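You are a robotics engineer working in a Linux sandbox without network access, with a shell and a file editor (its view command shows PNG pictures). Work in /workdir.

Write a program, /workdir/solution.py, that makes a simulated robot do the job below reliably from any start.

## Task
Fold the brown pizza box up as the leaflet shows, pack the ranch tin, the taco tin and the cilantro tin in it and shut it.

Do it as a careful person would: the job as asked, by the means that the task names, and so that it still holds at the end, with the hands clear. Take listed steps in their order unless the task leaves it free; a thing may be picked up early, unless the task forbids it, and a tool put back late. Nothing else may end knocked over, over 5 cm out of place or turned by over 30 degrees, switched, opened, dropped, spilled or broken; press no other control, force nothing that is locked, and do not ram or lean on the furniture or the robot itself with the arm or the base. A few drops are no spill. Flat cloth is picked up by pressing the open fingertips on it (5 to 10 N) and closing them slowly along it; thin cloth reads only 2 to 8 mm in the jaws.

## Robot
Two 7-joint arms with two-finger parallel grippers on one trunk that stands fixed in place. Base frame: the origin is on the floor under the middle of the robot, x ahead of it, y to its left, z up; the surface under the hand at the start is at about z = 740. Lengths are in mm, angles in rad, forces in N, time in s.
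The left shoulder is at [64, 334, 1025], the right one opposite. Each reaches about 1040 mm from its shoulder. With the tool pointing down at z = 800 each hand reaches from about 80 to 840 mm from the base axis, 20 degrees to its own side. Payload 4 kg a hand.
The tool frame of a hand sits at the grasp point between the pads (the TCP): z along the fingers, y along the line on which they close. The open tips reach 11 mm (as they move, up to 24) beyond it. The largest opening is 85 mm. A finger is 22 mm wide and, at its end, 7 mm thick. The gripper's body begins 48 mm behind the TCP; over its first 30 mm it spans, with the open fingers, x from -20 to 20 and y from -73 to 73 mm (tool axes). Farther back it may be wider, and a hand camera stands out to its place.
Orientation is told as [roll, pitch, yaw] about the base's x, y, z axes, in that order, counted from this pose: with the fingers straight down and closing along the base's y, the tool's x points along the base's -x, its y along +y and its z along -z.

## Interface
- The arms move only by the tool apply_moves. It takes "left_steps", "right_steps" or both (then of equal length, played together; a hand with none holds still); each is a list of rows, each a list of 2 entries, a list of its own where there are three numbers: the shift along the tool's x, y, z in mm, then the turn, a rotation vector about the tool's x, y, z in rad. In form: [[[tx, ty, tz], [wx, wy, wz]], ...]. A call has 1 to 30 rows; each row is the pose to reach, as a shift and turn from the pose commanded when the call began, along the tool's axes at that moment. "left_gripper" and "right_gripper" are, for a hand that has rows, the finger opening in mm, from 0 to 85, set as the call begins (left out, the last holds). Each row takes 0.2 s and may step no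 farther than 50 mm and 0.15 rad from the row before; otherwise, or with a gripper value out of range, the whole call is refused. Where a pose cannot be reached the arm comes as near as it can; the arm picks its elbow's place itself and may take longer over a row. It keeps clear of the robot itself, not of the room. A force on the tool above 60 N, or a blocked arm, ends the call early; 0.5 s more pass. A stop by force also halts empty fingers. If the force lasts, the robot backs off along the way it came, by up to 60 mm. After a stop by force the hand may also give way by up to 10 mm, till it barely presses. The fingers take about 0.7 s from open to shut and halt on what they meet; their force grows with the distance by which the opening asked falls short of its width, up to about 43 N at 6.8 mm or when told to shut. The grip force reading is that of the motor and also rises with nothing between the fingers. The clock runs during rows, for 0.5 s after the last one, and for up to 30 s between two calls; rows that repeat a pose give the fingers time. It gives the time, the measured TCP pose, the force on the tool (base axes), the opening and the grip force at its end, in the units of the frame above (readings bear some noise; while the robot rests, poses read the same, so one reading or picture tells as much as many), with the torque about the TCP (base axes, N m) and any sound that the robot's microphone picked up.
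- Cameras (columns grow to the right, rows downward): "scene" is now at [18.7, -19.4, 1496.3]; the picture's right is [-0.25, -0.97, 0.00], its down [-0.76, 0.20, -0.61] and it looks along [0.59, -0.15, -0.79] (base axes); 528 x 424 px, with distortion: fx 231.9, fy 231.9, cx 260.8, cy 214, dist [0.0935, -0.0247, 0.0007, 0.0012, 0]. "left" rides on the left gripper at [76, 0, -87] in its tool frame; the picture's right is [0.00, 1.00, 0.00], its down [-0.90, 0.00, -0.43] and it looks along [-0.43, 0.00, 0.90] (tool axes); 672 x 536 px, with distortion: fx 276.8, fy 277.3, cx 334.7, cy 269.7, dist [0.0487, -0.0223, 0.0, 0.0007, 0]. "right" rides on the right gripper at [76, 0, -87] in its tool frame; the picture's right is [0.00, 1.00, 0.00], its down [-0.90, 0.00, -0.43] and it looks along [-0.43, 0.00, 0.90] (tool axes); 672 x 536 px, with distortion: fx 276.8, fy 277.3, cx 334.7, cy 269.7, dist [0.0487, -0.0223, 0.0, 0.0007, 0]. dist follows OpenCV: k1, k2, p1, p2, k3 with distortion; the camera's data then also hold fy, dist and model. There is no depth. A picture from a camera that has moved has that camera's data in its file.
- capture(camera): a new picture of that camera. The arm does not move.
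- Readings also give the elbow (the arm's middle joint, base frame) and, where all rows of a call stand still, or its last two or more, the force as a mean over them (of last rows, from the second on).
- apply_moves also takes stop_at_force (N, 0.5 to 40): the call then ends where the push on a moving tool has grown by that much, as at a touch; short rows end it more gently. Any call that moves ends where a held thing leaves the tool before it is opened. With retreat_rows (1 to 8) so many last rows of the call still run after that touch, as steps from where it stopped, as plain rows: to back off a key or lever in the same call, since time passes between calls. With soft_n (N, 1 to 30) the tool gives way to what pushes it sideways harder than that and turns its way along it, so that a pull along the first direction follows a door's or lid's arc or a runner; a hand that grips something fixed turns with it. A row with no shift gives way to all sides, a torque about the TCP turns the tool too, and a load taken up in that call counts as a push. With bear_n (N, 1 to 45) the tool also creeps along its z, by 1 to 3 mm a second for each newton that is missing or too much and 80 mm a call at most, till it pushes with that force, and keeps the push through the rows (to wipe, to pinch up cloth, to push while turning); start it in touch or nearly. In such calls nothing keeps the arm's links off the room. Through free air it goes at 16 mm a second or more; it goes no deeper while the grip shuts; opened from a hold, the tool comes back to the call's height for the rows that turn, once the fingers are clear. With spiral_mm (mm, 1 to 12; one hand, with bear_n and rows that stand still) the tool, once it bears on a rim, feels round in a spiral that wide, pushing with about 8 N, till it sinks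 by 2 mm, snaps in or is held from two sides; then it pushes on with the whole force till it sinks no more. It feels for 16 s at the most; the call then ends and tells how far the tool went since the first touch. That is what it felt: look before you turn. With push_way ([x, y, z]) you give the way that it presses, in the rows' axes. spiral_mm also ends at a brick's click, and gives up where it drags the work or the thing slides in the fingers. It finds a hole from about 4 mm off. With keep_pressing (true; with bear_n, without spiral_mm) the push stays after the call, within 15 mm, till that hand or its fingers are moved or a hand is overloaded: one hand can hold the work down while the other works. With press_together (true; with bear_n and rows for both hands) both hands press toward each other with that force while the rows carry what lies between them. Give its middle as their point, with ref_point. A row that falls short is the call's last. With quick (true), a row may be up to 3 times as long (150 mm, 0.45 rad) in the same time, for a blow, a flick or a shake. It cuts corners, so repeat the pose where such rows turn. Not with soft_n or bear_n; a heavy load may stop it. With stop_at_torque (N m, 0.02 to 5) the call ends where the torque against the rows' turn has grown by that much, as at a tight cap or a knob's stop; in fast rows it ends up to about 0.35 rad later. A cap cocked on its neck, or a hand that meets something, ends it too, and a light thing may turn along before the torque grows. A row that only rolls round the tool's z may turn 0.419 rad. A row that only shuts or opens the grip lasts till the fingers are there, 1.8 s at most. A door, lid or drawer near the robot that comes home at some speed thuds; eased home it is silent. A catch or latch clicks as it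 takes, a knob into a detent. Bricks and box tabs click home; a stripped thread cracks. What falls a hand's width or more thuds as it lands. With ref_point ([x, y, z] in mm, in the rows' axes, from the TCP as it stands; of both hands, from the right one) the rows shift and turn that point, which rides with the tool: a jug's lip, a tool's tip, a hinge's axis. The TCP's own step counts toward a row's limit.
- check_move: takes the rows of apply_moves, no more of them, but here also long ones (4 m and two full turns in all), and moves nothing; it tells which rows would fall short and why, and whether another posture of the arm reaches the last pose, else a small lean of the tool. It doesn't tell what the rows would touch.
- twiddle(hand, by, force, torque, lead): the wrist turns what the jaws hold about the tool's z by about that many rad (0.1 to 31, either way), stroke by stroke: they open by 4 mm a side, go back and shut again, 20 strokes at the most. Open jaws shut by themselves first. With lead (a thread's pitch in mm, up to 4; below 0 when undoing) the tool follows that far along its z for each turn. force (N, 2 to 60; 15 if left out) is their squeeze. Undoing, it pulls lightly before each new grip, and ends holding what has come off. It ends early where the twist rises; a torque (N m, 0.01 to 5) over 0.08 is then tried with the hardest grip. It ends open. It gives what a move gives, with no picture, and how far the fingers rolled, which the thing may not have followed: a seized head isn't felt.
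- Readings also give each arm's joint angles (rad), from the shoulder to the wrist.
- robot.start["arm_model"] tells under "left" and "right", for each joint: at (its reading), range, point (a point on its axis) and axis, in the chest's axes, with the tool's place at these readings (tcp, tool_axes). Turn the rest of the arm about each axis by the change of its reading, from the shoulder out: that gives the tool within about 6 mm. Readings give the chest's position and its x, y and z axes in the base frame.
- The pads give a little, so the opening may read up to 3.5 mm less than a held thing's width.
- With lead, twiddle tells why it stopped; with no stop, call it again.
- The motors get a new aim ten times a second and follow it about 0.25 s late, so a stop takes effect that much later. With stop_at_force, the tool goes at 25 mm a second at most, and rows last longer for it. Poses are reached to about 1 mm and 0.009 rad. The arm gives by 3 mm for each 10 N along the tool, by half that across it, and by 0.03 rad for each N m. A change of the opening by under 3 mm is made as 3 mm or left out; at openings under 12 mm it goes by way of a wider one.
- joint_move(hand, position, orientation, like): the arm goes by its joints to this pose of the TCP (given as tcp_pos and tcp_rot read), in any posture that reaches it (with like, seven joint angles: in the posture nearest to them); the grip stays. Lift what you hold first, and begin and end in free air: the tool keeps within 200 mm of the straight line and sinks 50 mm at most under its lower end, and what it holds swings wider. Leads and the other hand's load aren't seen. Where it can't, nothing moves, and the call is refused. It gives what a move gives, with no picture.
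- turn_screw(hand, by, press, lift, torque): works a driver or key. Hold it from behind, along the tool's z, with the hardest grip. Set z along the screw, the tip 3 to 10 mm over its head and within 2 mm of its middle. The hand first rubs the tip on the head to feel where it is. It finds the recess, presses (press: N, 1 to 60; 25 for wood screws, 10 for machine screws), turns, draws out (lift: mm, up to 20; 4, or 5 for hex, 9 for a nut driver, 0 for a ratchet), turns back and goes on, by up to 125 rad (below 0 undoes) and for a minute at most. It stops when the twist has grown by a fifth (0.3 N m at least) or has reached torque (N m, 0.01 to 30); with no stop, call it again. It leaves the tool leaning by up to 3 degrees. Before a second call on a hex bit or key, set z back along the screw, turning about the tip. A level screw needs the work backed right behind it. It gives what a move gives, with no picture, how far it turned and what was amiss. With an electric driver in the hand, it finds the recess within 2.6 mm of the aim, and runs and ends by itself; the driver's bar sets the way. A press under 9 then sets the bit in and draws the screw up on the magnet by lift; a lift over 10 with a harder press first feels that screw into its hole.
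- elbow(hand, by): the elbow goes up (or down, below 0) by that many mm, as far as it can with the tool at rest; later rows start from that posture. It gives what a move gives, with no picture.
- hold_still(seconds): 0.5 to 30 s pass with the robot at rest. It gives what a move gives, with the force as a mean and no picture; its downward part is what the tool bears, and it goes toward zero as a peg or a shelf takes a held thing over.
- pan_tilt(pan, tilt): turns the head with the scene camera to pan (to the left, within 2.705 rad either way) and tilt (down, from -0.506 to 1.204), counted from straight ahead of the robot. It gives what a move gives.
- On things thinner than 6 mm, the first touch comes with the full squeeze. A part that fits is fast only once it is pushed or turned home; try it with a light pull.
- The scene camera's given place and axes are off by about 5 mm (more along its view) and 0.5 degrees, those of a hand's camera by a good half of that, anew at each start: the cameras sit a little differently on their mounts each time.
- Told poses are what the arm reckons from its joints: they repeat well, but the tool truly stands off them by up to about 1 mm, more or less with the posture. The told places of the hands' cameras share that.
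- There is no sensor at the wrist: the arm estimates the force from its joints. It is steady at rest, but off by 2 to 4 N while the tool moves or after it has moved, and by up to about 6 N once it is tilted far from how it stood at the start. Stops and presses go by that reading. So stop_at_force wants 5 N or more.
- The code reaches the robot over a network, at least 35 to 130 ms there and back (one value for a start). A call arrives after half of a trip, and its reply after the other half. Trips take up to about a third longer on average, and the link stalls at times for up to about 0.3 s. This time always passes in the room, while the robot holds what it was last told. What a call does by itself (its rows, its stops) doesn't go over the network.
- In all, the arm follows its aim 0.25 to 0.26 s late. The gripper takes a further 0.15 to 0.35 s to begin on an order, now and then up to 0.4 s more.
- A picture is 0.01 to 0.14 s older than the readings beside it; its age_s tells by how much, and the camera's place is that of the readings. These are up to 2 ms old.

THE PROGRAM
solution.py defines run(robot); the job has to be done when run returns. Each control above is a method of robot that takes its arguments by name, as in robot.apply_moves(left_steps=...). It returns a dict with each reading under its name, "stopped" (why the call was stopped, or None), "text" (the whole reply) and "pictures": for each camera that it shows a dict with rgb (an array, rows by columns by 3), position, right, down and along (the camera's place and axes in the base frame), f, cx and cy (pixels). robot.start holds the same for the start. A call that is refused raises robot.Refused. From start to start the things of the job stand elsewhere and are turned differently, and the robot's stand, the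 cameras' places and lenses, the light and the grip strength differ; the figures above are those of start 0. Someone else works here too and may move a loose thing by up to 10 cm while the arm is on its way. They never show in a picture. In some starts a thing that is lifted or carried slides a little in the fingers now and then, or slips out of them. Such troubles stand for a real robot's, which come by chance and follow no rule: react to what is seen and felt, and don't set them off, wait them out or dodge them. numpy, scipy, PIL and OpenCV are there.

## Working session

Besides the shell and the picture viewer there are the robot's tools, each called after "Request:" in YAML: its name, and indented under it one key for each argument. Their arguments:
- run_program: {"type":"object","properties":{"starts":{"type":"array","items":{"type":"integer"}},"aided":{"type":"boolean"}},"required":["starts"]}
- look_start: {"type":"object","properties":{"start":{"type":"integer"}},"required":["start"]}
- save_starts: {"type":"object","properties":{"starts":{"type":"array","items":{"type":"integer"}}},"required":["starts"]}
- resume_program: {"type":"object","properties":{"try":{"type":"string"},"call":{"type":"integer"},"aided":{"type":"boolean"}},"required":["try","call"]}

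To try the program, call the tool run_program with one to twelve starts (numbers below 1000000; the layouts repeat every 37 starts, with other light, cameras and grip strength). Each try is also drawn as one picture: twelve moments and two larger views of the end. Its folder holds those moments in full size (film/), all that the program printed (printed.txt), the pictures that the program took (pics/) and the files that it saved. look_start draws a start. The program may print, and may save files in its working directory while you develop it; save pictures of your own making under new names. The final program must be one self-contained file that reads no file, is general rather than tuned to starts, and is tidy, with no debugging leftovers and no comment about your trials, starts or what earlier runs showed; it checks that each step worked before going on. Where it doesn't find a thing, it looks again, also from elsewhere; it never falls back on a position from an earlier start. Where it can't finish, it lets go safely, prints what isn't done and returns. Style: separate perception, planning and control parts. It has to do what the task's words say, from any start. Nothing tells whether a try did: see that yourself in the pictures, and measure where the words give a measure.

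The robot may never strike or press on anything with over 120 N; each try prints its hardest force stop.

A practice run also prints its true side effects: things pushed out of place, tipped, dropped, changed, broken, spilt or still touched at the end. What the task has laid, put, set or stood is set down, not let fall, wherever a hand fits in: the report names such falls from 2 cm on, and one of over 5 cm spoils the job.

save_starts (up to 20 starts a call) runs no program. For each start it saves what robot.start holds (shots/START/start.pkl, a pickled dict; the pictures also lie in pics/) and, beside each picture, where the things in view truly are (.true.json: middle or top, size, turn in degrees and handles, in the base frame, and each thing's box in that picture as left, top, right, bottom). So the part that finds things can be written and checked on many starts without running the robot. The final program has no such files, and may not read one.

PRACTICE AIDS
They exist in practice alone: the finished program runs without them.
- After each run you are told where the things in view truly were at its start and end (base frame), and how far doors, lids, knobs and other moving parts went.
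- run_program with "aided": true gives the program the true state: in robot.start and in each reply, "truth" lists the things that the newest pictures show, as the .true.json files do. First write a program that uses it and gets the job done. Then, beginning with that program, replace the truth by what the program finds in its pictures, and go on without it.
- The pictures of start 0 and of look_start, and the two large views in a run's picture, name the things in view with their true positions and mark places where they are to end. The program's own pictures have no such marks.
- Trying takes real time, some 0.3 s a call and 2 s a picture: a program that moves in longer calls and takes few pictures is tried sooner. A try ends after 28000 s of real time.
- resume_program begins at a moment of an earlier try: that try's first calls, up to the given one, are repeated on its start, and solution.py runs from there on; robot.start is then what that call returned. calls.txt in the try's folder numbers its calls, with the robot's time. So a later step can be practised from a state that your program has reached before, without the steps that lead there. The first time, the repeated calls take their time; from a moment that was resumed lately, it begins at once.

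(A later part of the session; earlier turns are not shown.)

View /workdir/dev/o.png

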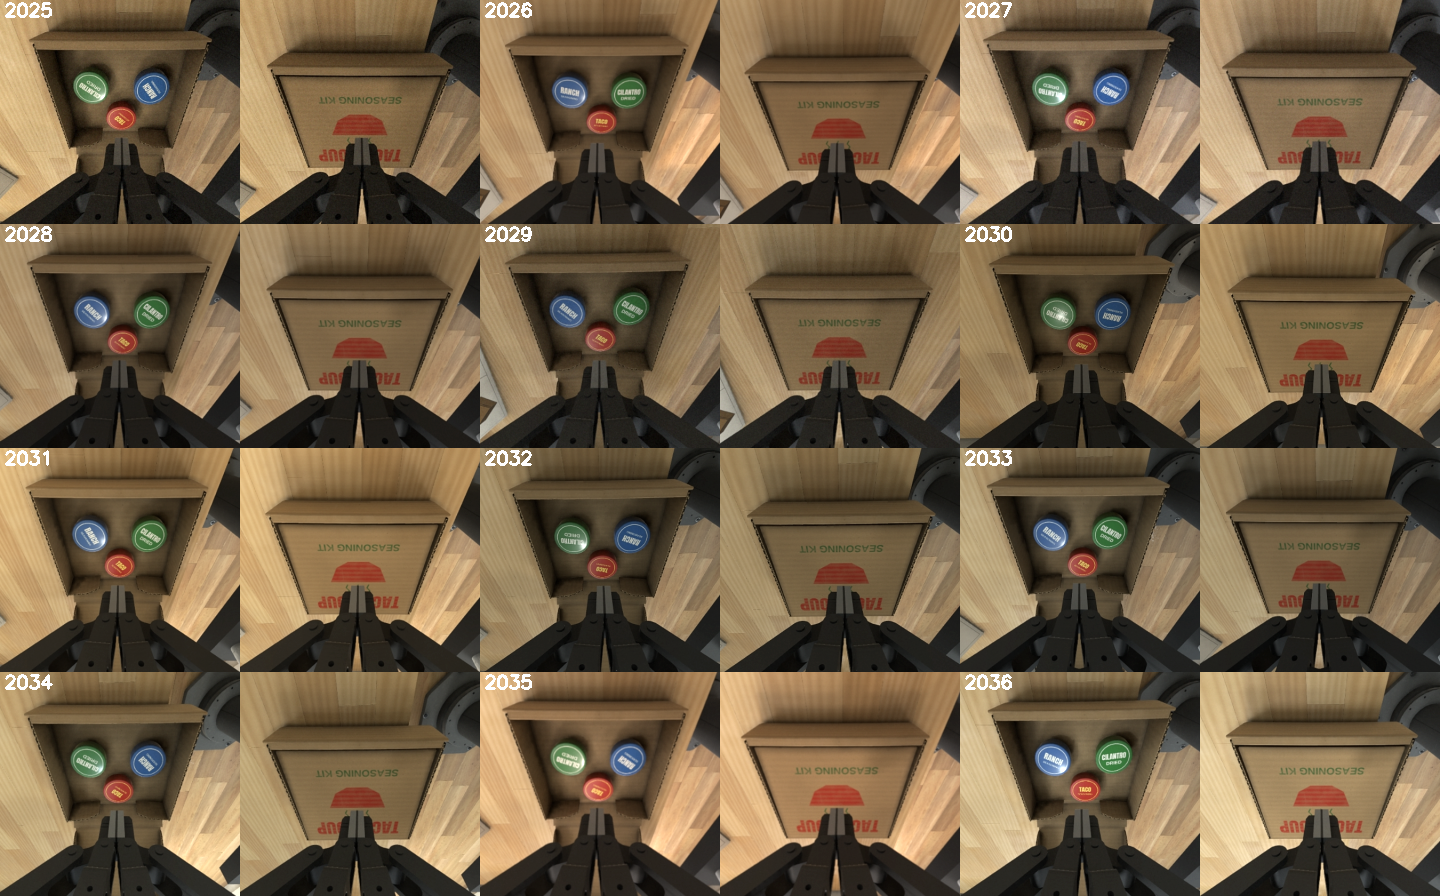

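Request:
run_program:
  starts: [2037,2038,2039,2040,2041,2042,2043,2044,2045,2046,2047,2048]

```text
start 2037: the program ran to its end; ended at 579 s after 292 calls; force stops 0; side effects: none; picture: runs/098_start2037/film.png
truly, at the start (base frame, mm): brown pizza box middle [632.0, 14.0, 741.0], turned 2.0 degrees; ranch tin middle [707.0, -299.0, 758.0], turned 78.0 degrees; brown pizza box inside top [632.0, 16.0, 743.0], turned 2.0 degrees; taco tin middle [616.0, -304.0, 758.0], turned 85.0 degrees; cilantro tin middle [528.0, -278.0, 758.0], turned 92.0 degrees; brown pizza box left side middle [516.0, 9.0, 741.0], turned to 0.0 degrees (shut 90.0, open 0.0); brown pizza box left back ear middle [511.0, 120.0, 741.0], turned to 0.0 degrees (shut 90.0, open 0.0); brown pizza box left front ear middle [521.0, -103.0, 741.0], turned to -0.0 degrees (shut 90.0, open 0.0); brown pizza box left lid wing middle [517.0, 230.0, 741.0], turned to 0.0 degrees (shut 90.0, open 0.0); brown pizza box back wall middle [627.0, 125.0, 741.0], turned to -0.0 degrees (shut 90.0, open 0.0); brown pizza box front wall middle [637.0, -97.0, 741.0], turned to -0.0 degrees (shut 90.0, open 0.0); brown pizza box lid middle [623.0, 231.0, 741.0], turned to 0.0 degrees (shut 90.0, open 0.0); seasoning board middle [617.0, -296.0, 744.0], turned 83.0 degrees; brown pizza box wall top middle [638.0, -125.0, 741.0], turned to -0.0 degrees (shut 90.0, open 0.0); brown pizza box inner wall middle [639.0, -153.0, 741.0], turned to 0.0 degrees (shut 90.0, open 0.0); brown pizza box right side middle [748.0, 19.0, 741.0], turned to 0.0 degrees (shut 90.0, open 0.0)
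truly, at the end (base frame, mm): brown pizza box middle [496.0, -64.0, 741.0], turned 0.0 degrees; brown pizza box wall top middle [496.0, -147.0, 791.0], turned to 89.1 degrees (shut 90.0, open 0.0); brown pizza box front wall middle [496.0, -150.0, 766.0], turned to 89.4 degrees (shut 90.0, open 0.0); brown pizza box inner wall middle [496.0, -143.0, 766.0], turned to 90.1 degrees (shut 90.0, open 0.0); brown pizza box lid flap middle [496.0, -139.0, 766.0], turned to 86.5 degrees (shut 90.0, open 0.0); brown pizza box lid middle [496.0, -57.0, 788.0], turned to 93.3 degrees (shut 90.0, open 0.0); brown pizza box left lid wing middle [411.0, -60.0, 769.0], turned to 95.8 degrees (shut 90.0, open 0.0); brown pizza box right lid wing middle [581.0, -60.0, 769.0], turned to 95.5 degrees (shut 90.0, open 0.0); brown pizza box right side middle [587.0, -64.0, 766.0], turned to 91.3 degrees (shut 90.0, open 0.0); brown pizza box left side middle [404.0, -64.0, 766.0], turned to 89.9 degrees (shut 90.0, open 0.0); brown pizza box back wall middle [496.0, 24.0, 766.0], turned to 88.1 degrees (shut 90.0, open 0.0); brown pizza box left back ear middle [432.0, 17.0, 766.0], turned to 94.7 degrees (shut 90.0, open 0.0); brown pizza box right back ear middle [559.0, 17.0, 765.0], turned to 96.0 degrees (shut 90.0, open 0.0); seasoning board middle [617.0, -296.0, 744.0], turned 83.0 degrees
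truly, parts that move: brown pizza box left side turns from 90 (shut) to 0 (open) degrees: 0 at the start, 0 to 154.9 on the way, 89.9 at the end; brown pizza box left back ear turns from 90 (shut) to 0 (open) degrees: 0 at the start, -59.4 to 171.3 on the way, 94.7 at the end; brown pizza box left front ear turns from 90 (shut) to 0 (open) degrees: -0 at the start, -59.4 to 171.5 on the way, 89.6 at the end; brown pizza box left lid wing turns from 90 (shut) to 0 (open) degrees: 0 at the start, 0 to 165.1 on the way, 95.8 at the end; brown pizza box back wall turns from 90 (shut) to 0 (open) degrees: -0 at the start, -0.2 to 90.7 on the way, 88.1 at the end; brown pizza box front wall turns from 90 (shut) to 0 (open) degrees: -0 at the start, -0 to 90.7 on the way, 89.4 at the end; brown pizza box lid turns from 90 (shut) to 0 (open) degrees: 0 at the start, -1.4 to 93.3 on the way, 93.3 at the end; brown pizza box wall top turns from 90 (shut) to 0 (open) degrees: -0 at the start, -0 to 98.4 on the way, 89.1 at the end
The box is folded, packed and shut.

start 2038: the program ran to its end; ended at 609 s after 318 calls; force stops 0; side effects: none; picture: runs/098_start2038/film.png
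truly, at the start (base frame, mm): brown pizza box middle [611.0, -45.0, 741.0], turned -25.0 degrees; ranch tin middle [542.0, -434.0, 758.0], turned -104.0 degrees; brown pizza box inside top [612.0, -44.0, 743.0], turned -25.0 degrees; taco tin middle [633.0, -432.0, 758.0], turned -97.0 degrees; cilantro tin middle [719.0, -462.0, 758.0], turned -90.0 degrees; seasoning board middle [632.0, -440.0, 744.0], turned -99.0 degrees; brown pizza box left front ear middle [458.0, -98.0, 741.0], turned to -0.0 degrees (shut 90.0, open 0.0); brown pizza box left side middle [506.0, 4.0, 741.0], turned to 0.0 degrees (shut 90.0, open 0.0); brown pizza box inner wall middle [541.0, -196.0, 741.0], turned to 0.0 degrees (shut 90.0, open 0.0); brown pizza box wall top middle [552.0, -171.0, 741.0], turned to -0.0 degrees (shut 90.0, open 0.0); brown pizza box left back ear middle [552.0, 104.0, 741.0], turned to 0.0 degrees (shut 90.0, open 0.0); brown pizza box front wall middle [564.0, -146.0, 741.0], turned to -0.0 degrees (shut 90.0, open 0.0); brown pizza box right front ear middle [669.0, -196.0, 741.0], turned to -0.0 degrees (shut 90.0, open 0.0); brown pizza box back wall middle [658.0, 56.0, 741.0], turned to -0.0 degrees (shut 90.0, open 0.0); brown pizza box left lid wing middle [608.0, 199.0, 741.0], turned to 0.0 degrees (shut 90.0, open 0.0)
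truly, at the end (base frame, mm): brown pizza box middle [531.0, -80.0, 741.0], turned -2.0 degrees; cilantro tin middle [575.0, -99.0, 753.0], turned -31.0 degrees; brown pizza box wall top middle [528.0, -164.0, 791.0], turned to 89.4 degrees (shut 90.0, open 0.0); brown pizza box front wall middle [528.0, -167.0, 766.0], turned to 89.4 degrees (shut 90.0, open 0.0); brown pizza box inner wall middle [528.0, -160.0, 766.0], turned to 89.8 degrees (shut 90.0, open 0.0); brown pizza box lid flap middle [529.0, -155.0, 764.0], turned to 85.5 degrees (shut 90.0, open 0.0); brown pizza box lid middle [531.0, -73.0, 787.0], turned to 94.3 degrees (shut 90.0, open 0.0); brown pizza box left lid wing middle [446.0, -73.0, 768.0], turned to 96.2 degrees (shut 90.0, open 0.0); brown pizza box right lid wing middle [616.0, -78.0, 768.0], turned to 96.6 degrees (shut 90.0, open 0.0); brown pizza box left side middle [439.0, -77.0, 766.0], turned to 89.9 degrees (shut 90.0, open 0.0); brown pizza box right side middle [622.0, -83.0, 766.0], turned to 91.3 degrees (shut 90.0, open 0.0); brown pizza box back wall middle [533.0, 7.0, 766.0], turned to 88.0 degrees (shut 90.0, open 0.0); brown pizza box left back ear middle [469.0, 3.0, 766.0], turned to 93.4 degrees (shut 90.0, open 0.0); brown pizza box right back ear middle [597.0, -1.0, 765.0], turned to 94.4 degrees (shut 90.0, open 0.0); seasoning board middle [632.0, -440.0, 744.0], turned -99.0 degrees
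truly, parts that move: brown pizza box left front ear turns from 90 (shut) to 0 (open) degrees: -0 at the start, -60.4 to 170.9 on the way, 89.6 at the end; brown pizza box left side turns from 90 (shut) to 0 (open) degrees: 0 at the start, 0 to 155.4 on the way, 89.9 at the end; brown pizza box inner wall turns from 90 (shut) to 0 (open) degrees: 0 at the start, -1.1 to 109.1 on the way, 89.8 at the end; brown pizza box wall top turns from 90 (shut) to 0 (open) degrees: -0 at the start, -0 to 98.4 on the way, 89.4 at the end; brown pizza box left back ear turns from 90 (shut) to 0 (open) degrees: 0 at the start, -60.4 to 171.5 on the way, 93.4 at the end; brown pizza box front wall turns from 90 (shut) to 0 (open) degrees: -0 at the start, -0 to 90.7 on the way, 89.4 at the end; brown pizza box right front ear turns from 90 (shut) to 0 (open) degrees: -0 at the start, -68.7 to 172 on the way, 89.6 at the end; brown pizza box back wall turns from 90 (shut) to 0 (open) degrees: -0 at the start, -0.2 to 90.7 on the way, 88 at the end
The box is folded, packed and shut.

start 2039: the program ran to its end; ended at 621 s after 317 calls; force stops 0; side effects: none; picture: runs/098_start2039/film.png
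truly, at the start (base frame, mm): brown pizza box middle [603.0, -28.0, 741.0], turned -17.0 degrees; ranch tin middle [706.0, -305.0, 758.0], turned 115.0 degrees; brown pizza box inside top [603.0, -26.0, 743.0], turned -17.0 degrees; taco tin middle [636.0, -364.0, 758.0], turned 122.0 degrees; cilantro tin middle [550.0, -395.0, 758.0], turned 129.0 degrees; brown pizza box left side middle [491.0, 6.0, 741.0], turned to 0.0 degrees (shut 90.0, open 0.0); brown pizza box left front ear middle [459.0, -102.0, 741.0], turned to -0.0 degrees (shut 90.0, open 0.0); brown pizza box left back ear middle [523.0, 112.0, 741.0], turned to 0.0 degrees (shut 90.0, open 0.0); brown pizza box inner wall middle [554.0, -187.0, 741.0], turned to 0.0 degrees (shut 90.0, open 0.0); brown pizza box front wall middle [570.0, -134.0, 741.0], turned to -0.0 degrees (shut 90.0, open 0.0); brown pizza box wall top middle [562.0, -161.0, 741.0], turned to -0.0 degrees (shut 90.0, open 0.0); brown pizza box back wall middle [635.0, 79.0, 741.0], turned to -0.0 degrees (shut 90.0, open 0.0); brown pizza box left lid wing middle [565.0, 214.0, 741.0], turned to 0.0 degrees (shut 90.0, open 0.0); seasoning board middle [632.0, -357.0, 744.0], turned 120.0 degrees; brown pizza box lid middle [665.0, 180.0, 741.0], turned to 0.0 degrees (shut 90.0, open 0.0)
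truly, at the end (base frame, mm): brown pizza box middle [495.0, -72.0, 741.0], turned -1.0 degrees; brown pizza box wall top middle [494.0, -156.0, 791.0], turned to 89.0 degrees (shut 90.0, open 0.0); brown pizza box front wall middle [494.0, -159.0, 766.0], turned to 89.4 degrees (shut 90.0, open 0.0); brown pizza box inner wall middle [494.0, -152.0, 767.0], turned to 90.1 degrees (shut 90.0, open 0.0); brown pizza box lid flap middle [494.0, -147.0, 764.0], turned to 85.6 degrees (shut 90.0, open 0.0); brown pizza box lid middle [495.0, -65.0, 787.0], turned to 94.2 degrees (shut 90.0, open 0.0); brown pizza box right lid wing middle [581.0, -69.0, 768.0], turned to 95.6 degrees (shut 90.0, open 0.0); brown pizza box left lid wing middle [410.0, -67.0, 768.0], turned to 95.2 degrees (shut 90.0, open 0.0); brown pizza box right side middle [587.0, -73.0, 766.0], turned to 90.4 degrees (shut 90.0, open 0.0); brown pizza box left side middle [404.0, -71.0, 766.0], turned to 89.8 degrees (shut 90.0, open 0.0); brown pizza box back wall middle [496.0, 15.0, 766.0], turned to 88.1 degrees (shut 90.0, open 0.0); brown pizza box left back ear middle [432.0, 10.0, 766.0], turned to 93.7 degrees (shut 90.0, open 0.0); brown pizza box right back ear middle [560.0, 8.0, 766.0], turned to 94.1 degrees (shut 90.0, open 0.0); seasoning board middle [632.0, -357.0, 744.0], turned 120.0 degrees; pizza box leaflet middle [888.0, 22.0, 873.0], turned -104.0 degrees
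truly, parts that move: brown pizza box left side turns from 90 (shut) to 0 (open) degrees: 0 at the start, 0 to 155.2 on the way, 89.8 at the end; brown pizza box left front ear turns from 90 (shut) to 0 (open) degrees: -0 at the start, -60.3 to 171.9 on the way, 89.6 at the end; brown pizza box left back ear turns from 90 (shut) to 0 (open) degrees: 0 at the start, -60.3 to 172 on the way, 93.7 at the end; brown pizza box inner wall turns from 90 (shut) to 0 (open) degrees: 0 at the start, -1.5 to 109.5 on the way, 90.1 at the end; brown pizza box front wall turns from 90 (shut) to 0 (open) degrees: -0 at the start, -0 to 90.7 on the way, 89.4 at the end; brown pizza box wall top turns from 90 (shut) to 0 (open) degrees: -0 at the start, -0 to 98.3 on the way, 89 at the end; brown pizza box back wall turns from 90 (shut) to 0 (open) degrees: -0 at the start, -1.9 to 90.7 on the way, 88.1 at the end; brown pizza box left lid wing turns from 90 (shut) to 0 (open) degrees: 0 at the start, 0 to 164 on the way, 95.2 at the end
The box is folded, packed and shut.

start 2040: the program ran to its end; ended at 609 s after 295 calls; force stops 0; side effects: none; picture: runs/098_start2040/film.png
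truly, at the start (base frame, mm): brown pizza box middle [653.0, -82.0, 741.0], turned 0.0 degrees; ranch tin middle [778.0, -385.0, 758.0], turned 121.0 degrees; brown pizza box inside top [653.0, -81.0, 743.0], turned 0.0 degrees; taco tin middle [715.0, -451.0, 758.0], turned 128.0 degrees; cilantro tin middle [633.0, -491.0, 758.0], turned 135.0 degrees; brown pizza box left back ear middle [537.0, 28.0, 741.0], turned to 0.0 degrees (shut 90.0, open 0.0); brown pizza box left side middle [537.0, -83.0, 741.0], turned to 0.0 degrees (shut 90.0, open 0.0); brown pizza box back wall middle [653.0, 29.0, 741.0], turned to -0.0 degrees (shut 90.0, open 0.0); brown pizza box left lid wing middle [546.0, 138.0, 741.0], turned to 0.0 degrees (shut 90.0, open 0.0); brown pizza box lid middle [652.0, 135.0, 741.0], turned to 0.0 degrees (shut 90.0, open 0.0); seasoning board middle [710.0, -444.0, 744.0], turned 126.0 degrees; brown pizza box left front ear middle [538.0, -195.0, 741.0], turned to -0.0 degrees (shut 90.0, open 0.0); brown pizza box front wall middle [654.0, -194.0, 741.0], turned to -0.0 degrees (shut 90.0, open 0.0); brown pizza box inner wall middle [654.0, -249.0, 741.0], turned to 0.0 degrees (shut 90.0, open 0.0); brown pizza box right back ear middle [769.0, 29.0, 741.0], turned to 0.0 degrees (shut 90.0, open 0.0); brown pizza box right side middle [769.0, -82.0, 741.0], turned to 0.0 degrees (shut 90.0, open 0.0)
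truly, at the end (base frame, mm): brown pizza box middle [586.0, -76.0, 741.0], turned 0.0 degrees; brown pizza box wall top middle [586.0, -160.0, 791.0], turned to 89.5 degrees (shut 90.0, open 0.0); brown pizza box front wall middle [586.0, -163.0, 766.0], turned to 89.4 degrees (shut 90.0, open 0.0); brown pizza box lid flap middle [586.0, -152.0, 768.0], turned to 86.9 degrees (shut 90.0, open 0.0); brown pizza box inner wall middle [586.0, -156.0, 766.0], turned to 89.7 degrees (shut 90.0, open 0.0); brown pizza box lid middle [586.0, -70.0, 789.0], turned to 92.9 degrees (shut 90.0, open 0.0); brown pizza box right lid wing middle [670.0, -73.0, 770.0], turned to 98.0 degrees (shut 90.0, open 0.0); brown pizza box left lid wing middle [501.0, -72.0, 770.0], turned to 95.9 degrees (shut 90.0, open 0.0); brown pizza box left side middle [494.0, -76.0, 766.0], turned to 89.8 degrees (shut 90.0, open 0.0); brown pizza box right side middle [677.0, -77.0, 766.0], turned to 91.3 degrees (shut 90.0, open 0.0); brown pizza box back wall middle [586.0, 11.0, 766.0], turned to 87.9 degrees (shut 90.0, open 0.0); brown pizza box left back ear middle [522.0, 6.0, 766.0], turned to 93.6 degrees (shut 90.0, open 0.0); brown pizza box right back ear middle [650.0, 4.0, 765.0], turned to 94.9 degrees (shut 90.0, open 0.0); seasoning board middle [710.0, -444.0, 744.0], turned 126.0 degrees
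truly, parts that move: brown pizza box left back ear turns from 90 (shut) to 0 (open) degrees: 0 at the start, -59.1 to 171.3 on the way, 93.6 at the end; brown pizza box left side turns from 90 (shut) to 0 (open) degrees: 0 at the start, 0 to 155 on the way, 89.8 at the end; brown pizza box back wall turns from 90 (shut) to 0 (open) degrees: -0 at the start, -0.3 to 90.7 on the way, 87.9 at the end; brown pizza box left lid wing turns from 90 (shut) to 0 (open) degrees: 0 at the start, 0 to 165.1 on the way, 95.9 at the end; brown pizza box lid turns from 90 (shut) to 0 (open) degrees: 0 at the start, -1 to 92.9 on the way, 92.9 at the end; brown pizza box left front ear turns from 90 (shut) to 0 (open) degrees: -0 at the start, -59.1 to 170 on the way, 89.6 at the end; brown pizza box front wall turns from 90 (shut) to 0 (open) degrees: -0 at the start, -0 to 90.7 on the way, 89.4 at the end; brown pizza box inner wall turns from 90 (shut) to 0 (open) degrees: 0 at the start, -1.5 to 109.3 on the way, 89.7 at the end
The box is folded, packed and shut.

start 2041: the program ran to its end; ended at 601 s after 307 calls; force stops 0; side effects: none; picture: runs/098_start2041/film.png
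truly, at the start (base frame, mm): brown pizza box middle [507.0, 13.0, 741.0], turned -15.0 degrees; ranch tin middle [537.0, -311.0, 758.0], turned -101.0 degrees; brown pizza box inside top [508.0, 15.0, 743.0], turned -15.0 degrees; taco tin middle [628.0, -305.0, 758.0], turned -94.0 degrees; cilantro tin middle [716.0, -331.0, 758.0], turned -87.0 degrees; brown pizza box left side middle [395.0, 43.0, 741.0], turned to 0.0 degrees (shut 90.0, open 0.0); brown pizza box left front ear middle [366.0, -66.0, 741.0], turned to -0.0 degrees (shut 90.0, open 0.0); brown pizza box left back ear middle [424.0, 150.0, 741.0], turned to 0.0 degrees (shut 90.0, open 0.0); brown pizza box front wall middle [479.0, -94.0, 741.0], turned to -0.0 degrees (shut 90.0, open 0.0); brown pizza box wall top middle [472.0, -121.0, 741.0], turned to -0.0 degrees (shut 90.0, open 0.0); brown pizza box inner wall middle [465.0, -148.0, 741.0], turned to -0.0 degrees (shut 90.0, open 0.0); brown pizza box back wall middle [536.0, 121.0, 741.0], turned to -0.0 degrees (shut 90.0, open 0.0); seasoning board middle [627.0, -313.0, 744.0], turned -96.0 degrees; brown pizza box right side middle [620.0, -17.0, 741.0], turned to 0.0 degrees (shut 90.0, open 0.0); brown pizza box left lid wing middle [461.0, 253.0, 741.0], turned to 0.0 degrees (shut 90.0, open 0.0); brown pizza box right front ear middle [591.0, -125.0, 741.0], turned to -0.0 degrees (shut 90.0, open 0.0)
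truly, at the end (base frame, mm): brown pizza box middle [498.0, -78.0, 741.0], turned -2.0 degrees; brown pizza box wall top middle [495.0, -162.0, 791.0], turned to 89.4 degrees (shut 90.0, open 0.0); brown pizza box front wall middle [495.0, -165.0, 766.0], turned to 89.4 degrees (shut 90.0, open 0.0); brown pizza box inner wall middle [495.0, -158.0, 766.0], turned to 89.8 degrees (shut 90.0, open 0.0); brown pizza box lid flap middle [495.0, -154.0, 764.0], turned to 85.6 degrees (shut 90.0, open 0.0); brown pizza box lid middle [498.0, -72.0, 787.0], turned to 94.2 degrees (shut 90.0, open 0.0); brown pizza box left lid wing middle [413.0, -72.0, 768.0], turned to 96.9 degrees (shut 90.0, open 0.0); brown pizza box right lid wing middle [583.0, -77.0, 768.0], turned to 95.7 degrees (shut 90.0, open 0.0); brown pizza box left side middle [406.0, -76.0, 766.0], turned to 89.7 degrees (shut 90.0, open 0.0); brown pizza box right side middle [589.0, -81.0, 766.0], turned to 91.3 degrees (shut 90.0, open 0.0); brown pizza box back wall middle [500.0, 9.0, 766.0], turned to 88.1 degrees (shut 90.0, open 0.0); brown pizza box left back ear middle [436.0, 5.0, 766.0], turned to 93.3 degrees (shut 90.0, open 0.0); brown pizza box right back ear middle [564.0, 0.0, 765.0], turned to 95.1 degrees (shut 90.0, open 0.0); seasoning board middle [627.0, -313.0, 744.0], turned -96.0 degrees; pizza box leaflet middle [877.0, 37.0, 873.0], turned -84.0 degrees
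truly, parts that move: brown pizza box left side turns from 90 (shut) to 0 (open) degrees: 0 at the start, 0 to 154.6 on the way, 89.7 at the end; brown pizza box left front ear turns from 90 (shut) to 0 (open) degrees: -0 at the start, -58.9 to 172 on the way, 89.6 at the end; brown pizza box left back ear turns from 90 (shut) to 0 (open) degrees: 0 at the start, -58.8 to 172 on the way, 93.3 at the end; brown pizza box front wall turns from 90 (shut) to 0 (open) degrees: -0 at the start, -0 to 90.7 on the way, 89.4 at the end; brown pizza box wall top turns from 90 (shut) to 0 (open) degrees: -0 at the start, -0 to 98.1 on the way, 89.4 at the end; brown pizza box inner wall turns from 90 (shut) to 0 (open) degrees: -0 at the start, -1.5 to 109 on the way, 89.8 at the end; brown pizza box back wall turns from 90 (shut) to 0 (open) degrees: -0 at the start, -0.2 to 90.7 on the way, 88.1 at the end; brown pizza box right side turns from 90 (shut) to 0 (open) degrees: 0 at the start, 0 to 157.6 on the way, 91.3 at the end
The box is folded, packed and shut.

start 2042: the program ran to its end; ended at 596 s after 303 calls; force stops 0; side effects: none; picture: runs/098_start2042/film.png
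truly, at the start (base frame, mm): brown pizza box middle [628.0, -59.0, 741.0], turned -14.0 degrees; ranch tin middle [768.0, -417.0, 758.0], turned 57.0 degrees; brown pizza box inside top [629.0, -57.0, 743.0], turned -14.0 degrees; taco tin middle [681.0, -388.0, 758.0], turned 64.0 degrees; cilantro tin middle [609.0, -331.0, 758.0], turned 71.0 degrees; brown pizza box left back ear middle [543.0, 77.0, 741.0], turned to 0.0 degrees (shut 90.0, open 0.0); brown pizza box left side middle [516.0, -30.0, 741.0], turned to 0.0 degrees (shut 90.0, open 0.0); brown pizza box left lid wing middle [580.0, 181.0, 741.0], turned to 0.0 degrees (shut 90.0, open 0.0); brown pizza box back wall middle [656.0, 49.0, 741.0], turned to -0.0 degrees (shut 90.0, open 0.0); brown pizza box left front ear middle [488.0, -139.0, 741.0], turned to -0.0 degrees (shut 90.0, open 0.0); brown pizza box lid middle [682.0, 152.0, 741.0], turned to 0.0 degrees (shut 90.0, open 0.0); brown pizza box front wall middle [601.0, -167.0, 741.0], turned to -0.0 degrees (shut 90.0, open 0.0); seasoning board middle [684.0, -381.0, 744.0], turned 62.0 degrees; brown pizza box wall top middle [594.0, -194.0, 741.0], turned to -0.0 degrees (shut 90.0, open 0.0); brown pizza box inner wall middle [587.0, -220.0, 741.0], turned to -0.0 degrees (shut 90.0, open 0.0); brown pizza box lid flap middle [707.0, 250.0, 741.0], turned to 0.0 degrees (shut 90.0, open 0.0)
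truly, at the end (base frame, mm): brown pizza box middle [495.0, -78.0, 741.0], turned -1.0 degrees; brown pizza box wall top middle [494.0, -162.0, 791.0], turned to 89.1 degrees (shut 90.0, open 0.0); brown pizza box front wall middle [494.0, -165.0, 766.0], turned to 89.4 degrees (shut 90.0, open 0.0); brown pizza box inner wall middle [494.0, -158.0, 766.0], turned to 90.1 degrees (shut 90.0, open 0.0); brown pizza box lid flap middle [494.0, -154.0, 767.0], turned to 86.7 degrees (shut 90.0, open 0.0); brown pizza box lid middle [495.0, -72.0, 789.0], turned to 93.1 degrees (shut 90.0, open 0.0); brown pizza box left lid wing middle [409.0, -73.0, 770.0], turned to 95.2 degrees (shut 90.0, open 0.0); brown pizza box right lid wing middle [580.0, -76.0, 770.0], turned to 96.3 degrees (shut 90.0, open 0.0); brown pizza box left side middle [403.0, -77.0, 766.0], turned to 89.4 degrees (shut 90.0, open 0.0); brown pizza box right side middle [586.0, -79.0, 766.0], turned to 91.3 degrees (shut 90.0, open 0.0); brown pizza box back wall middle [496.0, 9.0, 766.0], turned to 88.0 degrees (shut 90.0, open 0.0); brown pizza box left back ear middle [432.0, 4.0, 766.0], turned to 93.4 degrees (shut 90.0, open 0.0); brown pizza box right back ear middle [559.0, 2.0, 765.0], turned to 95.2 degrees (shut 90.0, open 0.0); seasoning board middle [684.0, -381.0, 744.0], turned 62.0 degrees
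truly, parts that move: brown pizza box left back ear turns from 90 (shut) to 0 (open) degrees: 0 at the start, -53.9 to 170.2 on the way, 93.4 at the end; brown pizza box left side turns from 90 (shut) to 0 (open) degrees: 0 at the start, 0 to 153.5 on the way, 89.4 at the end; brown pizza box left lid wing turns from 90 (shut) to 0 (open) degrees: 0 at the start, 0 to 163.9 on the way, 95.2 at the end; brown pizza box back wall turns from 90 (shut) to 0 (open) degrees: -0 at the start, -0.2 to 90.7 on the way, 88 at the end; brown pizza box left front ear turns from 90 (shut) to 0 (open) degrees: -0 at the start, -54 to 171.1 on the way, 89.6 at the end; brown pizza box lid turns from 90 (shut) to 0 (open) degrees: 0 at the start, -1.4 to 93.1 on the way, 93.1 at the end; brown pizza box front wall turns from 90 (shut) to 0 (open) degrees: -0 at the start, -0 to 90.7 on the way, 89.4 at the end; brown pizza box wall top turns from 90 (shut) to 0 (open) degrees: -0 at the start, -0 to 98.2 on the way, 89.1 at the end
The box is folded, packed and shut.

start 2043: the program ran to its end; ended at 596 s after 311 calls; force stops 0; side effects: none; picture: runs/098_start2043/film.png
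truly, at the start (base frame, mm): brown pizza box middle [417.0, -14.0, 741.0], turned 23.0 degrees; ranch tin middle [423.0, -323.0, 758.0], turned -124.0 degrees; brown pizza box inside top [416.0, -12.0, 743.0], turned 23.0 degrees; taco tin middle [510.0, -352.0, 758.0], turned -117.0 degrees; cilantro tin middle [581.0, -410.0, 758.0], turned -110.0 degrees; brown pizza box left side middle [310.0, -59.0, 741.0], turned to 0.0 degrees (shut 90.0, open 0.0); brown pizza box back wall middle [374.0, 89.0, 741.0], turned to -0.0 degrees (shut 90.0, open 0.0); brown pizza box left back ear middle [267.0, 43.0, 741.0], turned to 0.0 degrees (shut 90.0, open 0.0); brown pizza box front wall middle [460.0, -116.0, 741.0], turned to -0.0 degrees (shut 90.0, open 0.0); brown pizza box left front ear middle [354.0, -162.0, 741.0], turned to -0.0 degrees (shut 90.0, open 0.0); brown pizza box wall top middle [471.0, -142.0, 741.0], turned to -0.0 degrees (shut 90.0, open 0.0); brown pizza box right side middle [524.0, 31.0, 741.0], turned to 0.0 degrees (shut 90.0, open 0.0); brown pizza box inner wall middle [482.0, -167.0, 741.0], turned to 0.0 degrees (shut 90.0, open 0.0); brown pizza box right back ear middle [481.0, 133.0, 741.0], turned to 0.0 degrees (shut 90.0, open 0.0); brown pizza box right front ear middle [568.0, -72.0, 741.0], turned to -0.0 degrees (shut 90.0, open 0.0); brown pizza box lid middle [333.0, 186.0, 741.0], turned to 0.0 degrees (shut 90.0, open 0.0)
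truly, at the end (base frame, mm): brown pizza box middle [446.0, -78.0, 741.0], turned -1.0 degrees; brown pizza box wall top middle [444.0, -162.0, 791.0], turned to 89.7 degrees (shut 90.0, open 0.0); brown pizza box front wall middle [444.0, -165.0, 766.0], turned to 89.4 degrees (shut 90.0, open 0.0); brown pizza box inner wall middle [444.0, -158.0, 766.0], turned to 89.4 degrees (shut 90.0, open 0.0); brown pizza box lid flap middle [444.0, -154.0, 764.0], turned to 85.6 degrees (shut 90.0, open 0.0); brown pizza box lid middle [446.0, -72.0, 787.0], turned to 94.2 degrees (shut 90.0, open 0.0); brown pizza box left lid wing middle [362.0, -72.0, 768.0], turned to 97.1 degrees (shut 90.0, open 0.0); brown pizza box right lid wing middle [531.0, -76.0, 768.0], turned to 95.5 degrees (shut 90.0, open 0.0); brown pizza box left side middle [355.0, -76.0, 766.0], turned to 89.9 degrees (shut 90.0, open 0.0); brown pizza box right side middle [537.0, -81.0, 766.0], turned to 91.3 degrees (shut 90.0, open 0.0); brown pizza box back wall middle [448.0, 9.0, 766.0], turned to 88.1 degrees (shut 90.0, open 0.0); brown pizza box right back ear middle [511.0, 1.0, 765.0], turned to 95.1 degrees (shut 90.0, open 0.0); brown pizza box left back ear middle [384.0, 4.0, 766.0], turned to 94.1 degrees (shut 90.0, open 0.0); seasoning board middle [506.0, -359.0, 744.0], turned -119.0 degrees; pizza box leaflet middle [717.0, -3.0, 873.0], turned -88.0 degrees
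truly, parts that move: brown pizza box left side turns from 90 (shut) to 0 (open) degrees: 0 at the start, 0 to 155.2 on the way, 89.9 at the end; brown pizza box back wall turns from 90 (shut) to 0 (open) degrees: -0 at the start, -0.2 to 90.7 on the way, 88.1 at the end; brown pizza box left back ear turns from 90 (shut) to 0 (open) degrees: 0 at the start, -60.5 to 172 on the way, 94.1 at the end; brown pizza box front wall turns from 90 (shut) to 0 (open) degrees: -0 at the start, -0 to 90.8 on the way, 89.4 at the end; brown pizza box left front ear turns from 90 (shut) to 0 (open) degrees: -0 at the start, -60.6 to 172 on the way, 89.6 at the end; brown pizza box wall top turns from 90 (shut) to 0 (open) degrees: -0 at the start, -0 to 98.4 on the way, 89.7 at the end; brown pizza box right side turns from 90 (shut) to 0 (open) degrees: 0 at the start, 0 to 157.3 on the way, 91.3 at the end; brown pizza box inner wall turns from 90 (shut) to 0 (open) degrees: 0 at the start, -1.2 to 109 on the way, 89.4 at the end
The box is folded, packed and shut.

start 2044: the program ran to its end; ended at 626 s after 324 calls; force stops 0; side effects: none; picture: runs/098_start2044/film.png
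truly, at the start (base frame, mm): brown pizza box middle [455.0, 29.0, 741.0], turned 23.0 degrees; ranch tin middle [649.0, -370.0, 758.0], turned 59.0 degrees; brown pizza box inside top [454.0, 31.0, 743.0], turned 23.0 degrees; taco tin middle [561.0, -344.0, 758.0], turned 66.0 degrees; cilantro tin middle [487.0, -290.0, 758.0], turned 73.0 degrees; brown pizza box back wall middle [411.0, 132.0, 741.0], turned to -0.0 degrees (shut 90.0, open 0.0); brown pizza box right back ear middle [518.0, 177.0, 741.0], turned to 0.0 degrees (shut 90.0, open 0.0); brown pizza box right side middle [562.0, 75.0, 741.0], turned to 0.0 degrees (shut 90.0, open 0.0); brown pizza box left back ear middle [305.0, 86.0, 741.0], turned to 0.0 degrees (shut 90.0, open 0.0); brown pizza box left side middle [348.0, -16.0, 741.0], turned to 0.0 degrees (shut 90.0, open 0.0); brown pizza box lid middle [370.0, 229.0, 741.0], turned to -0.0 degrees (shut 90.0, open 0.0); brown pizza box front wall middle [498.0, -73.0, 741.0], turned to -0.0 degrees (shut 90.0, open 0.0); brown pizza box right lid wing middle [466.0, 274.0, 741.0], turned to 0.0 degrees (shut 90.0, open 0.0); brown pizza box right front ear middle [606.0, -29.0, 741.0], turned to -0.0 degrees (shut 90.0, open 0.0); seasoning board middle [564.0, -337.0, 744.0], turned 64.0 degrees; brown pizza box wall top middle [509.0, -99.0, 741.0], turned to -0.0 degrees (shut 90.0, open 0.0)
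truly, at the end (base frame, mm): brown pizza box middle [500.0, -75.0, 741.0], turned -1.0 degrees; brown pizza box wall top middle [499.0, -158.0, 791.0], turned to 89.1 degrees (shut 90.0, open 0.0); brown pizza box front wall middle [499.0, -161.0, 766.0], turned to 89.4 degrees (shut 90.0, open 0.0); brown pizza box inner wall middle [499.0, -154.0, 766.0], turned to 90.1 degrees (shut 90.0, open 0.0); brown pizza box lid flap middle [499.0, -150.0, 764.0], turned to 85.4 degrees (shut 90.0, open 0.0); brown pizza box lid middle [500.0, -68.0, 787.0], turned to 94.3 degrees (shut 90.0, open 0.0); brown pizza box back wall middle [502.0, 13.0, 766.0], turned to 87.7 degrees (shut 90.0, open 0.0); brown pizza box right lid wing middle [585.0, -71.0, 769.0], turned to 97.2 degrees (shut 90.0, open 0.0); brown pizza box left lid wing middle [415.0, -69.0, 768.0], turned to 96.5 degrees (shut 90.0, open 0.0); brown pizza box right side middle [591.0, -76.0, 766.0], turned to 91.0 degrees (shut 90.0, open 0.0); brown pizza box left side middle [409.0, -73.0, 766.0], turned to 90.0 degrees (shut 90.0, open 0.0); brown pizza box left back ear middle [438.0, 9.0, 766.0], turned to 91.6 degrees (shut 90.0, open 0.0); brown pizza box right back ear middle [565.0, 7.0, 765.0], turned to 92.1 degrees (shut 90.0, open 0.0); seasoning board middle [564.0, -337.0, 744.0], turned 64.0 degrees; pizza box leaflet middle [849.0, 79.0, 873.0], turned -87.0 degrees
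truly, parts that move: brown pizza box back wall turns from 90 (shut) to 0 (open) degrees: -0 at the start, -0.2 to 90.7 on the way, 87.7 at the end; brown pizza box right back ear turns from 90 (shut) to 0 (open) degrees: 0 at the start, -65.5 to 172 on the way, 92.1 at the end; brown pizza box right side turns from 90 (shut) to 0 (open) degrees: 0 at the start, 0 to 156.8 on the way, 91 at the end; brown pizza box left back ear turns from 90 (shut) to 0 (open) degrees: 0 at the start, -56.4 to 172 on the way, 91.6 at the end; brown pizza box left side turns from 90 (shut) to 0 (open) degrees: 0 at the start, 0 to 153.9 on the way, 90 at the end; brown pizza box lid turns from 90 (shut) to 0 (open) degrees: -0 at the start, -1 to 94.3 on the way, 94.3 at the end; brown pizza box front wall turns from 90 (shut) to 0 (open) degrees: -0 at the start, -0 to 90.7 on the way, 89.4 at the end; brown pizza box right lid wing turns from 90 (shut) to 0 (open) degrees: 0 at the start, -0.3 to 167.7 on the way, 97.2 at the end
The box is folded, packed and shut.

start 2045: the program ran to its end; ended at 578 s after 299 calls; force stops 0; side effects: none; picture: runs/098_start2045/film.png
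truly, at the start (base frame, mm): brown pizza box middle [649.0, -64.0, 741.0], turned 16.0 degrees; ranch tin middle [628.0, -417.0, 758.0], turned -108.0 degrees; brown pizza box inside top [648.0, -62.0, 743.0], turned 16.0 degrees; taco tin middle [719.0, -422.0, 758.0], turned -101.0 degrees; cilantro tin middle [803.0, -458.0, 758.0], turned -94.0 degrees; brown pizza box left back ear middle [507.0, 11.0, 741.0], turned to 0.0 degrees (shut 90.0, open 0.0); brown pizza box left lid wing middle [487.0, 120.0, 741.0], turned to 0.0 degrees (shut 90.0, open 0.0); brown pizza box left side middle [537.0, -95.0, 741.0], turned to 0.0 degrees (shut 90.0, open 0.0); brown pizza box left front ear middle [568.0, -204.0, 741.0], turned to -0.0 degrees (shut 90.0, open 0.0); brown pizza box back wall middle [619.0, 43.0, 741.0], turned to -0.0 degrees (shut 90.0, open 0.0); brown pizza box lid middle [590.0, 145.0, 741.0], turned to 0.0 degrees (shut 90.0, open 0.0); brown pizza box lid flap middle [563.0, 243.0, 741.0], turned to 0.0 degrees (shut 90.0, open 0.0)
truly, at the end (base frame, mm): brown pizza box middle [532.0, -73.0, 741.0], turned 0.0 degrees; brown pizza box wall top middle [533.0, -156.0, 791.0], turned to 89.7 degrees (shut 90.0, open 0.0); brown pizza box front wall middle [533.0, -160.0, 766.0], turned to 89.4 degrees (shut 90.0, open 0.0); brown pizza box inner wall middle [533.0, -152.0, 766.0], turned to 89.4 degrees (shut 90.0, open 0.0); brown pizza box lid flap middle [533.0, -148.0, 766.0], turned to 86.5 degrees (shut 90.0, open 0.0); brown pizza box lid middle [532.0, -66.0, 788.0], turned to 93.4 degrees (shut 90.0, open 0.0); brown pizza box left lid wing middle [447.0, -69.0, 769.0], turned to 96.7 degrees (shut 90.0, open 0.0); brown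 pizza box right lid wing middle [617.0, -68.0, 769.0], turned to 96.3 degrees (shut 90.0, open 0.0); brown pizza box back wall middle [531.0, 15.0, 766.0], turned to 88.1 degrees (shut 90.0, open 0.0); brown pizza box left side middle [440.0, -73.0, 766.0], turned to 89.7 degrees (shut 90.0, open 0.0); brown pizza box right side middle [623.0, -72.0, 766.0], turned to 90.7 degrees (shut 90.0, open 0.0); brown pizza box left back ear middle [467.0, 8.0, 766.0], turned to 94.5 degrees (shut 90.0, open 0.0); brown pizza box right back ear middle [595.0, 8.0, 766.0], turned to 95.3 degrees (shut 90.0, open 0.0); seasoning board middle [717.0, -430.0, 744.0], turned -103.0 degrees
truly, parts that move: brown pizza box left back ear turns from 90 (shut) to 0 (open) degrees: 0 at the start, -59.7 to 170.9 on the way, 94.5 at the end; brown pizza box left lid wing turns from 90 (shut) to 0 (open) degrees: 0 at the start, 0 to 166.6 on the way, 96.7 at the end; brown pizza box left side turns from 90 (shut) to 0 (open) degrees: 0 at the start, -0.2 to 154.9 on the way, 89.7 at the end; brown pizza box left front ear turns from 90 (shut) to 0 (open) degrees: -0 at the start, -59.7 to 171.4 on the way, 89.6 at the end; brown pizza box back wall turns from 90 (shut) to 0 (open) degrees: -0 at the start, -1.9 to 90.7 on the way, 88.1 at the end; brown pizza box lid turns from 90 (shut) to 0 (open) degrees: 0 at the start, -1.3 to 93.4 on the way, 93.4 at the end; brown pizza box lid flap turns from 90 (shut) to 0 (open) degrees: 0 at the start, 0 to 114.9 on the way, 86.5 at the end; brown pizza box wall top turns from 90 (shut) to 0 (open) degrees: -0 at the start, -0 to 98.4 on the way, 89.7 at the end
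The box is folded, packed and shut.

start 2046: the program ran to its end; ended at 583 s after 301 calls; force stops 0; side effects: none; picture: runs/098_start2046/film.png
truly, at the start (base frame, mm): brown pizza box middle [577.0, 16.0, 741.0], turned 7.0 degrees; ranch tin middle [456.0, -337.0, 758.0], turned -117.0 degrees; brown pizza box inside top [576.0, 18.0, 743.0], turned 7.0 degrees; taco tin middle [545.0, -355.0, 758.0], turned -110.0 degrees; cilantro tin middle [623.0, -403.0, 758.0], turned -103.0 degrees; brown pizza box left side middle [461.0, 1.0, 741.0], turned to 0.0 degrees (shut 90.0, open 0.0); brown pizza box left back ear middle [447.0, 111.0, 741.0], turned to 0.0 degrees (shut 90.0, open 0.0); seasoning board middle [542.0, -362.0, 744.0], turned -112.0 degrees; brown pizza box back wall middle [562.0, 126.0, 741.0], turned to -0.0 degrees (shut 90.0, open 0.0); brown pizza box left front ear middle [476.0, -111.0, 741.0], turned to -0.0 degrees (shut 90.0, open 0.0); brown pizza box left lid wing middle [443.0, 221.0, 741.0], turned to 0.0 degrees (shut 90.0, open 0.0); brown pizza box front wall middle [591.0, -95.0, 741.0], turned to -0.0 degrees (shut 90.0, open 0.0); brown pizza box lid middle [549.0, 231.0, 741.0], turned to 0.0 degrees (shut 90.0, open 0.0); brown pizza box wall top middle [594.0, -122.0, 741.0], turned to -0.0 degrees (shut 90.0, open 0.0); brown pizza box right side middle [692.0, 31.0, 741.0], turned to 0.0 degrees (shut 90.0, open 0.0); brown pizza box right back ear middle [677.0, 141.0, 741.0], turned to 0.0 degrees (shut 90.0, open 0.0)
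truly, at the end (base frame, mm): brown pizza box middle [500.0, -78.0, 741.0], turned -1.0 degrees; brown pizza box wall top middle [498.0, -161.0, 791.0], turned to 89.1 degrees (shut 90.0, open 0.0); brown pizza box front wall middle [498.0, -164.0, 766.0], turned to 89.4 degrees (shut 90.0, open 0.0); brown pizza box inner wall middle [498.0, -157.0, 766.0], turned to 90.1 degrees (shut 90.0, open 0.0); brown pizza box lid flap middle [498.0, -153.0, 765.0], turned to 85.8 degrees (shut 90.0, open 0.0); brown pizza box lid middle [500.0, -71.0, 788.0], turned to 94.0 degrees (shut 90.0, open 0.0); brown pizza box left lid wing middle [415.0, -72.0, 769.0], turned to 95.8 degrees (shut 90.0, open 0.0); brown pizza box right lid wing middle [585.0, -75.0, 769.0], turned to 96.7 degrees (shut 90.0, open 0.0); brown pizza box left side middle [408.0, -76.0, 766.0], turned to 89.6 degrees (shut 90.0, open 0.0); brown pizza box right side middle [591.0, -79.0, 766.0], turned to 91.3 degrees (shut 90.0, open 0.0); brown pizza box back wall middle [501.0, 10.0, 766.0], turned to 88.0 degrees (shut 90.0, open 0.0); brown pizza box left back ear middle [437.0, 5.0, 766.0], turned to 93.4 degrees (shut 90.0, open 0.0); brown pizza box right back ear middle [565.0, 2.0, 765.0], turned to 94.7 degrees (shut 90.0, open 0.0); seasoning board middle [542.0, -362.0, 744.0], turned -112.0 degrees; pizza box leaflet middle [896.0, 95.0, 873.0], turned -82.0 degrees
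truly, parts that move: brown pizza box left side turns from 90 (shut) to 0 (open) degrees: 0 at the start, 0 to 154.7 on the way, 89.6 at the end; brown pizza box left back ear turns from 90 (shut) to 0 (open) degrees: 0 at the start, -58.2 to 172 on the way, 93.4 at the end; brown pizza box back wall turns from 90 (shut) to 0 (open) degrees: -0 at the start, -0.1 to 90.7 on the way, 88 at the end; brown pizza box left front ear turns from 90 (shut) to 0 (open) degrees: -0 at the start, -58.2 to 171.8 on the way, 89.6 at the end; brown pizza box left lid wing turns from 90 (shut) to 0 (open) degrees: 0 at the start, 0 to 165.2 on the way, 95.8 at the end; brown pizza box front wall turns from 90 (shut) to 0 (open) degrees: -0 at the start, -0 to 90.7 on the way, 89.4 at the end; brown pizza box lid turns from 90 (shut) to 0 (open) degrees: 0 at the start, -1.5 to 94 on the way, 94 at the end; brown pizza box wall top turns from 90 (shut) to 0 (open) degrees: -0 at the start, -0 to 98.1 on the way, 89.1 at the end
The box is folded, packed and shut.

start 2047: the program ran to its end; ended at 640 s after 325 calls; force stops 0; side effects: none; picture: runs/098_start2047/film.png
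truly, at the start (base frame, mm): brown pizza box middle [658.0, -65.0, 741.0], turned 7.0 degrees; ranch tin middle [510.0, -308.0, 758.0], turned -120.0 degrees; brown pizza box inside top [658.0, -63.0, 743.0], turned 7.0 degrees; taco tin middle [598.0, -331.0, 758.0], turned -113.0 degrees; cilantro tin middle [673.0, -382.0, 758.0], turned -106.0 degrees; seasoning board middle [595.0, -338.0, 744.0], turned -115.0 degrees; brown pizza box left front ear middle [558.0, -191.0, 741.0], turned to -0.0 degrees (shut 90.0, open 0.0); brown pizza box left back ear middle [529.0, 30.0, 741.0], turned to 0.0 degrees (shut 90.0, open 0.0); brown pizza box inner wall middle [680.0, -230.0, 741.0], turned to 0.0 degrees (shut 90.0, open 0.0); brown pizza box left lid wing middle [524.0, 140.0, 741.0], turned to 0.0 degrees (shut 90.0, open 0.0); brown pizza box wall top middle [676.0, -203.0, 741.0], turned to -0.0 degrees (shut 90.0, open 0.0); brown pizza box back wall middle [644.0, 46.0, 741.0], turned to -0.0 degrees (shut 90.0, open 0.0); brown pizza box lid middle [630.0, 151.0, 741.0], turned to 0.0 degrees (shut 90.0, open 0.0); brown pizza box front wall middle [672.0, -175.0, 741.0], turned to -0.0 degrees (shut 90.0, open 0.0); brown pizza box left side middle [543.0, -80.0, 741.0], turned to 0.0 degrees (shut 90.0, open 0.0); brown pizza box lid flap middle [617.0, 251.0, 741.0], turned to 0.0 degrees (shut 90.0, open 0.0)
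truly, at the end (base frame, mm): brown pizza box middle [493.0, -75.0, 741.0], turned -1.0 degrees; brown pizza box wall top middle [492.0, -158.0, 791.0], turned to 88.7 degrees (shut 90.0, open 0.0); brown pizza box front wall middle [492.0, -162.0, 766.0], turned to 89.4 degrees (shut 90.0, open 0.0); brown pizza box inner wall middle [492.0, -155.0, 767.0], turned to 90.5 degrees (shut 90.0, open 0.0); brown pizza box lid flap middle [492.0, -150.0, 767.0], turned to 86.9 degrees (shut 90.0, open 0.0); brown pizza box lid middle [493.0, -68.0, 789.0], turned to 92.9 degrees (shut 90.0, open 0.0); brown pizza box left lid wing middle [408.0, -70.0, 770.0], turned to 95.7 degrees (shut 90.0, open 0.0); brown pizza box right lid wing middle [578.0, -73.0, 770.0], turned to 96.3 degrees (shut 90.0, open 0.0); brown pizza box left side middle [402.0, -74.0, 766.0], turned to 89.6 degrees (shut 90.0, open 0.0); brown pizza box right side middle [584.0, -76.0, 766.0], turned to 91.3 degrees (shut 90.0, open 0.0); brown pizza box back wall middle [495.0, 12.0, 766.0], turned to 88.1 degrees (shut 90.0, open 0.0); brown pizza box right back ear middle [558.0, 4.0, 765.0], turned to 96.0 degrees (shut 90.0, open 0.0); brown pizza box left back ear middle [430.0, 7.0, 766.0], turned to 94.5 degrees (shut 90.0, open 0.0); seasoning board middle [595.0, -338.0, 744.0], turned -115.0 degrees
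truly, parts that move: brown pizza box left front ear turns from 90 (shut) to 0 (open) degrees: -0 at the start, -58.8 to 168.6 on the way, 89.6 at the end; brown pizza box left back ear turns from 90 (shut) to 0 (open) degrees: 0 at the start, -58.8 to 171.6 on the way, 94.5 at the end; brown pizza box inner wall turns from 90 (shut) to 0 (open) degrees: 0 at the start, -1.5 to 108.6 on the way, 90.5 at the end; brown pizza box left lid wing turns from 90 (shut) to 0 (open) degrees: 0 at the start, 0 to 164.9 on the way, 95.7 at the end; brown pizza box wall top turns from 90 (shut) to 0 (open) degrees: -0 at the start, -0 to 98.5 on the way, 88.7 at the end; brown pizza box back wall turns from 90 (shut) to 0 (open) degrees: -0 at the start, -0.2 to 90.7 on the way, 88.1 at the end; brown pizza box lid turns from 90 (shut) to 0 (open) degrees: 0 at the start, -1.2 to 92.9 on the way, 92.9 at the end; brown pizza box front wall turns from 90 (shut) to 0 (open) degrees: -0 at the start, -0 to 90.7 on the way, 89.4 at the end
Trouble with folding the wings and the flap: the flap shows at 0 degrees.
The box is folded, packed and shut.

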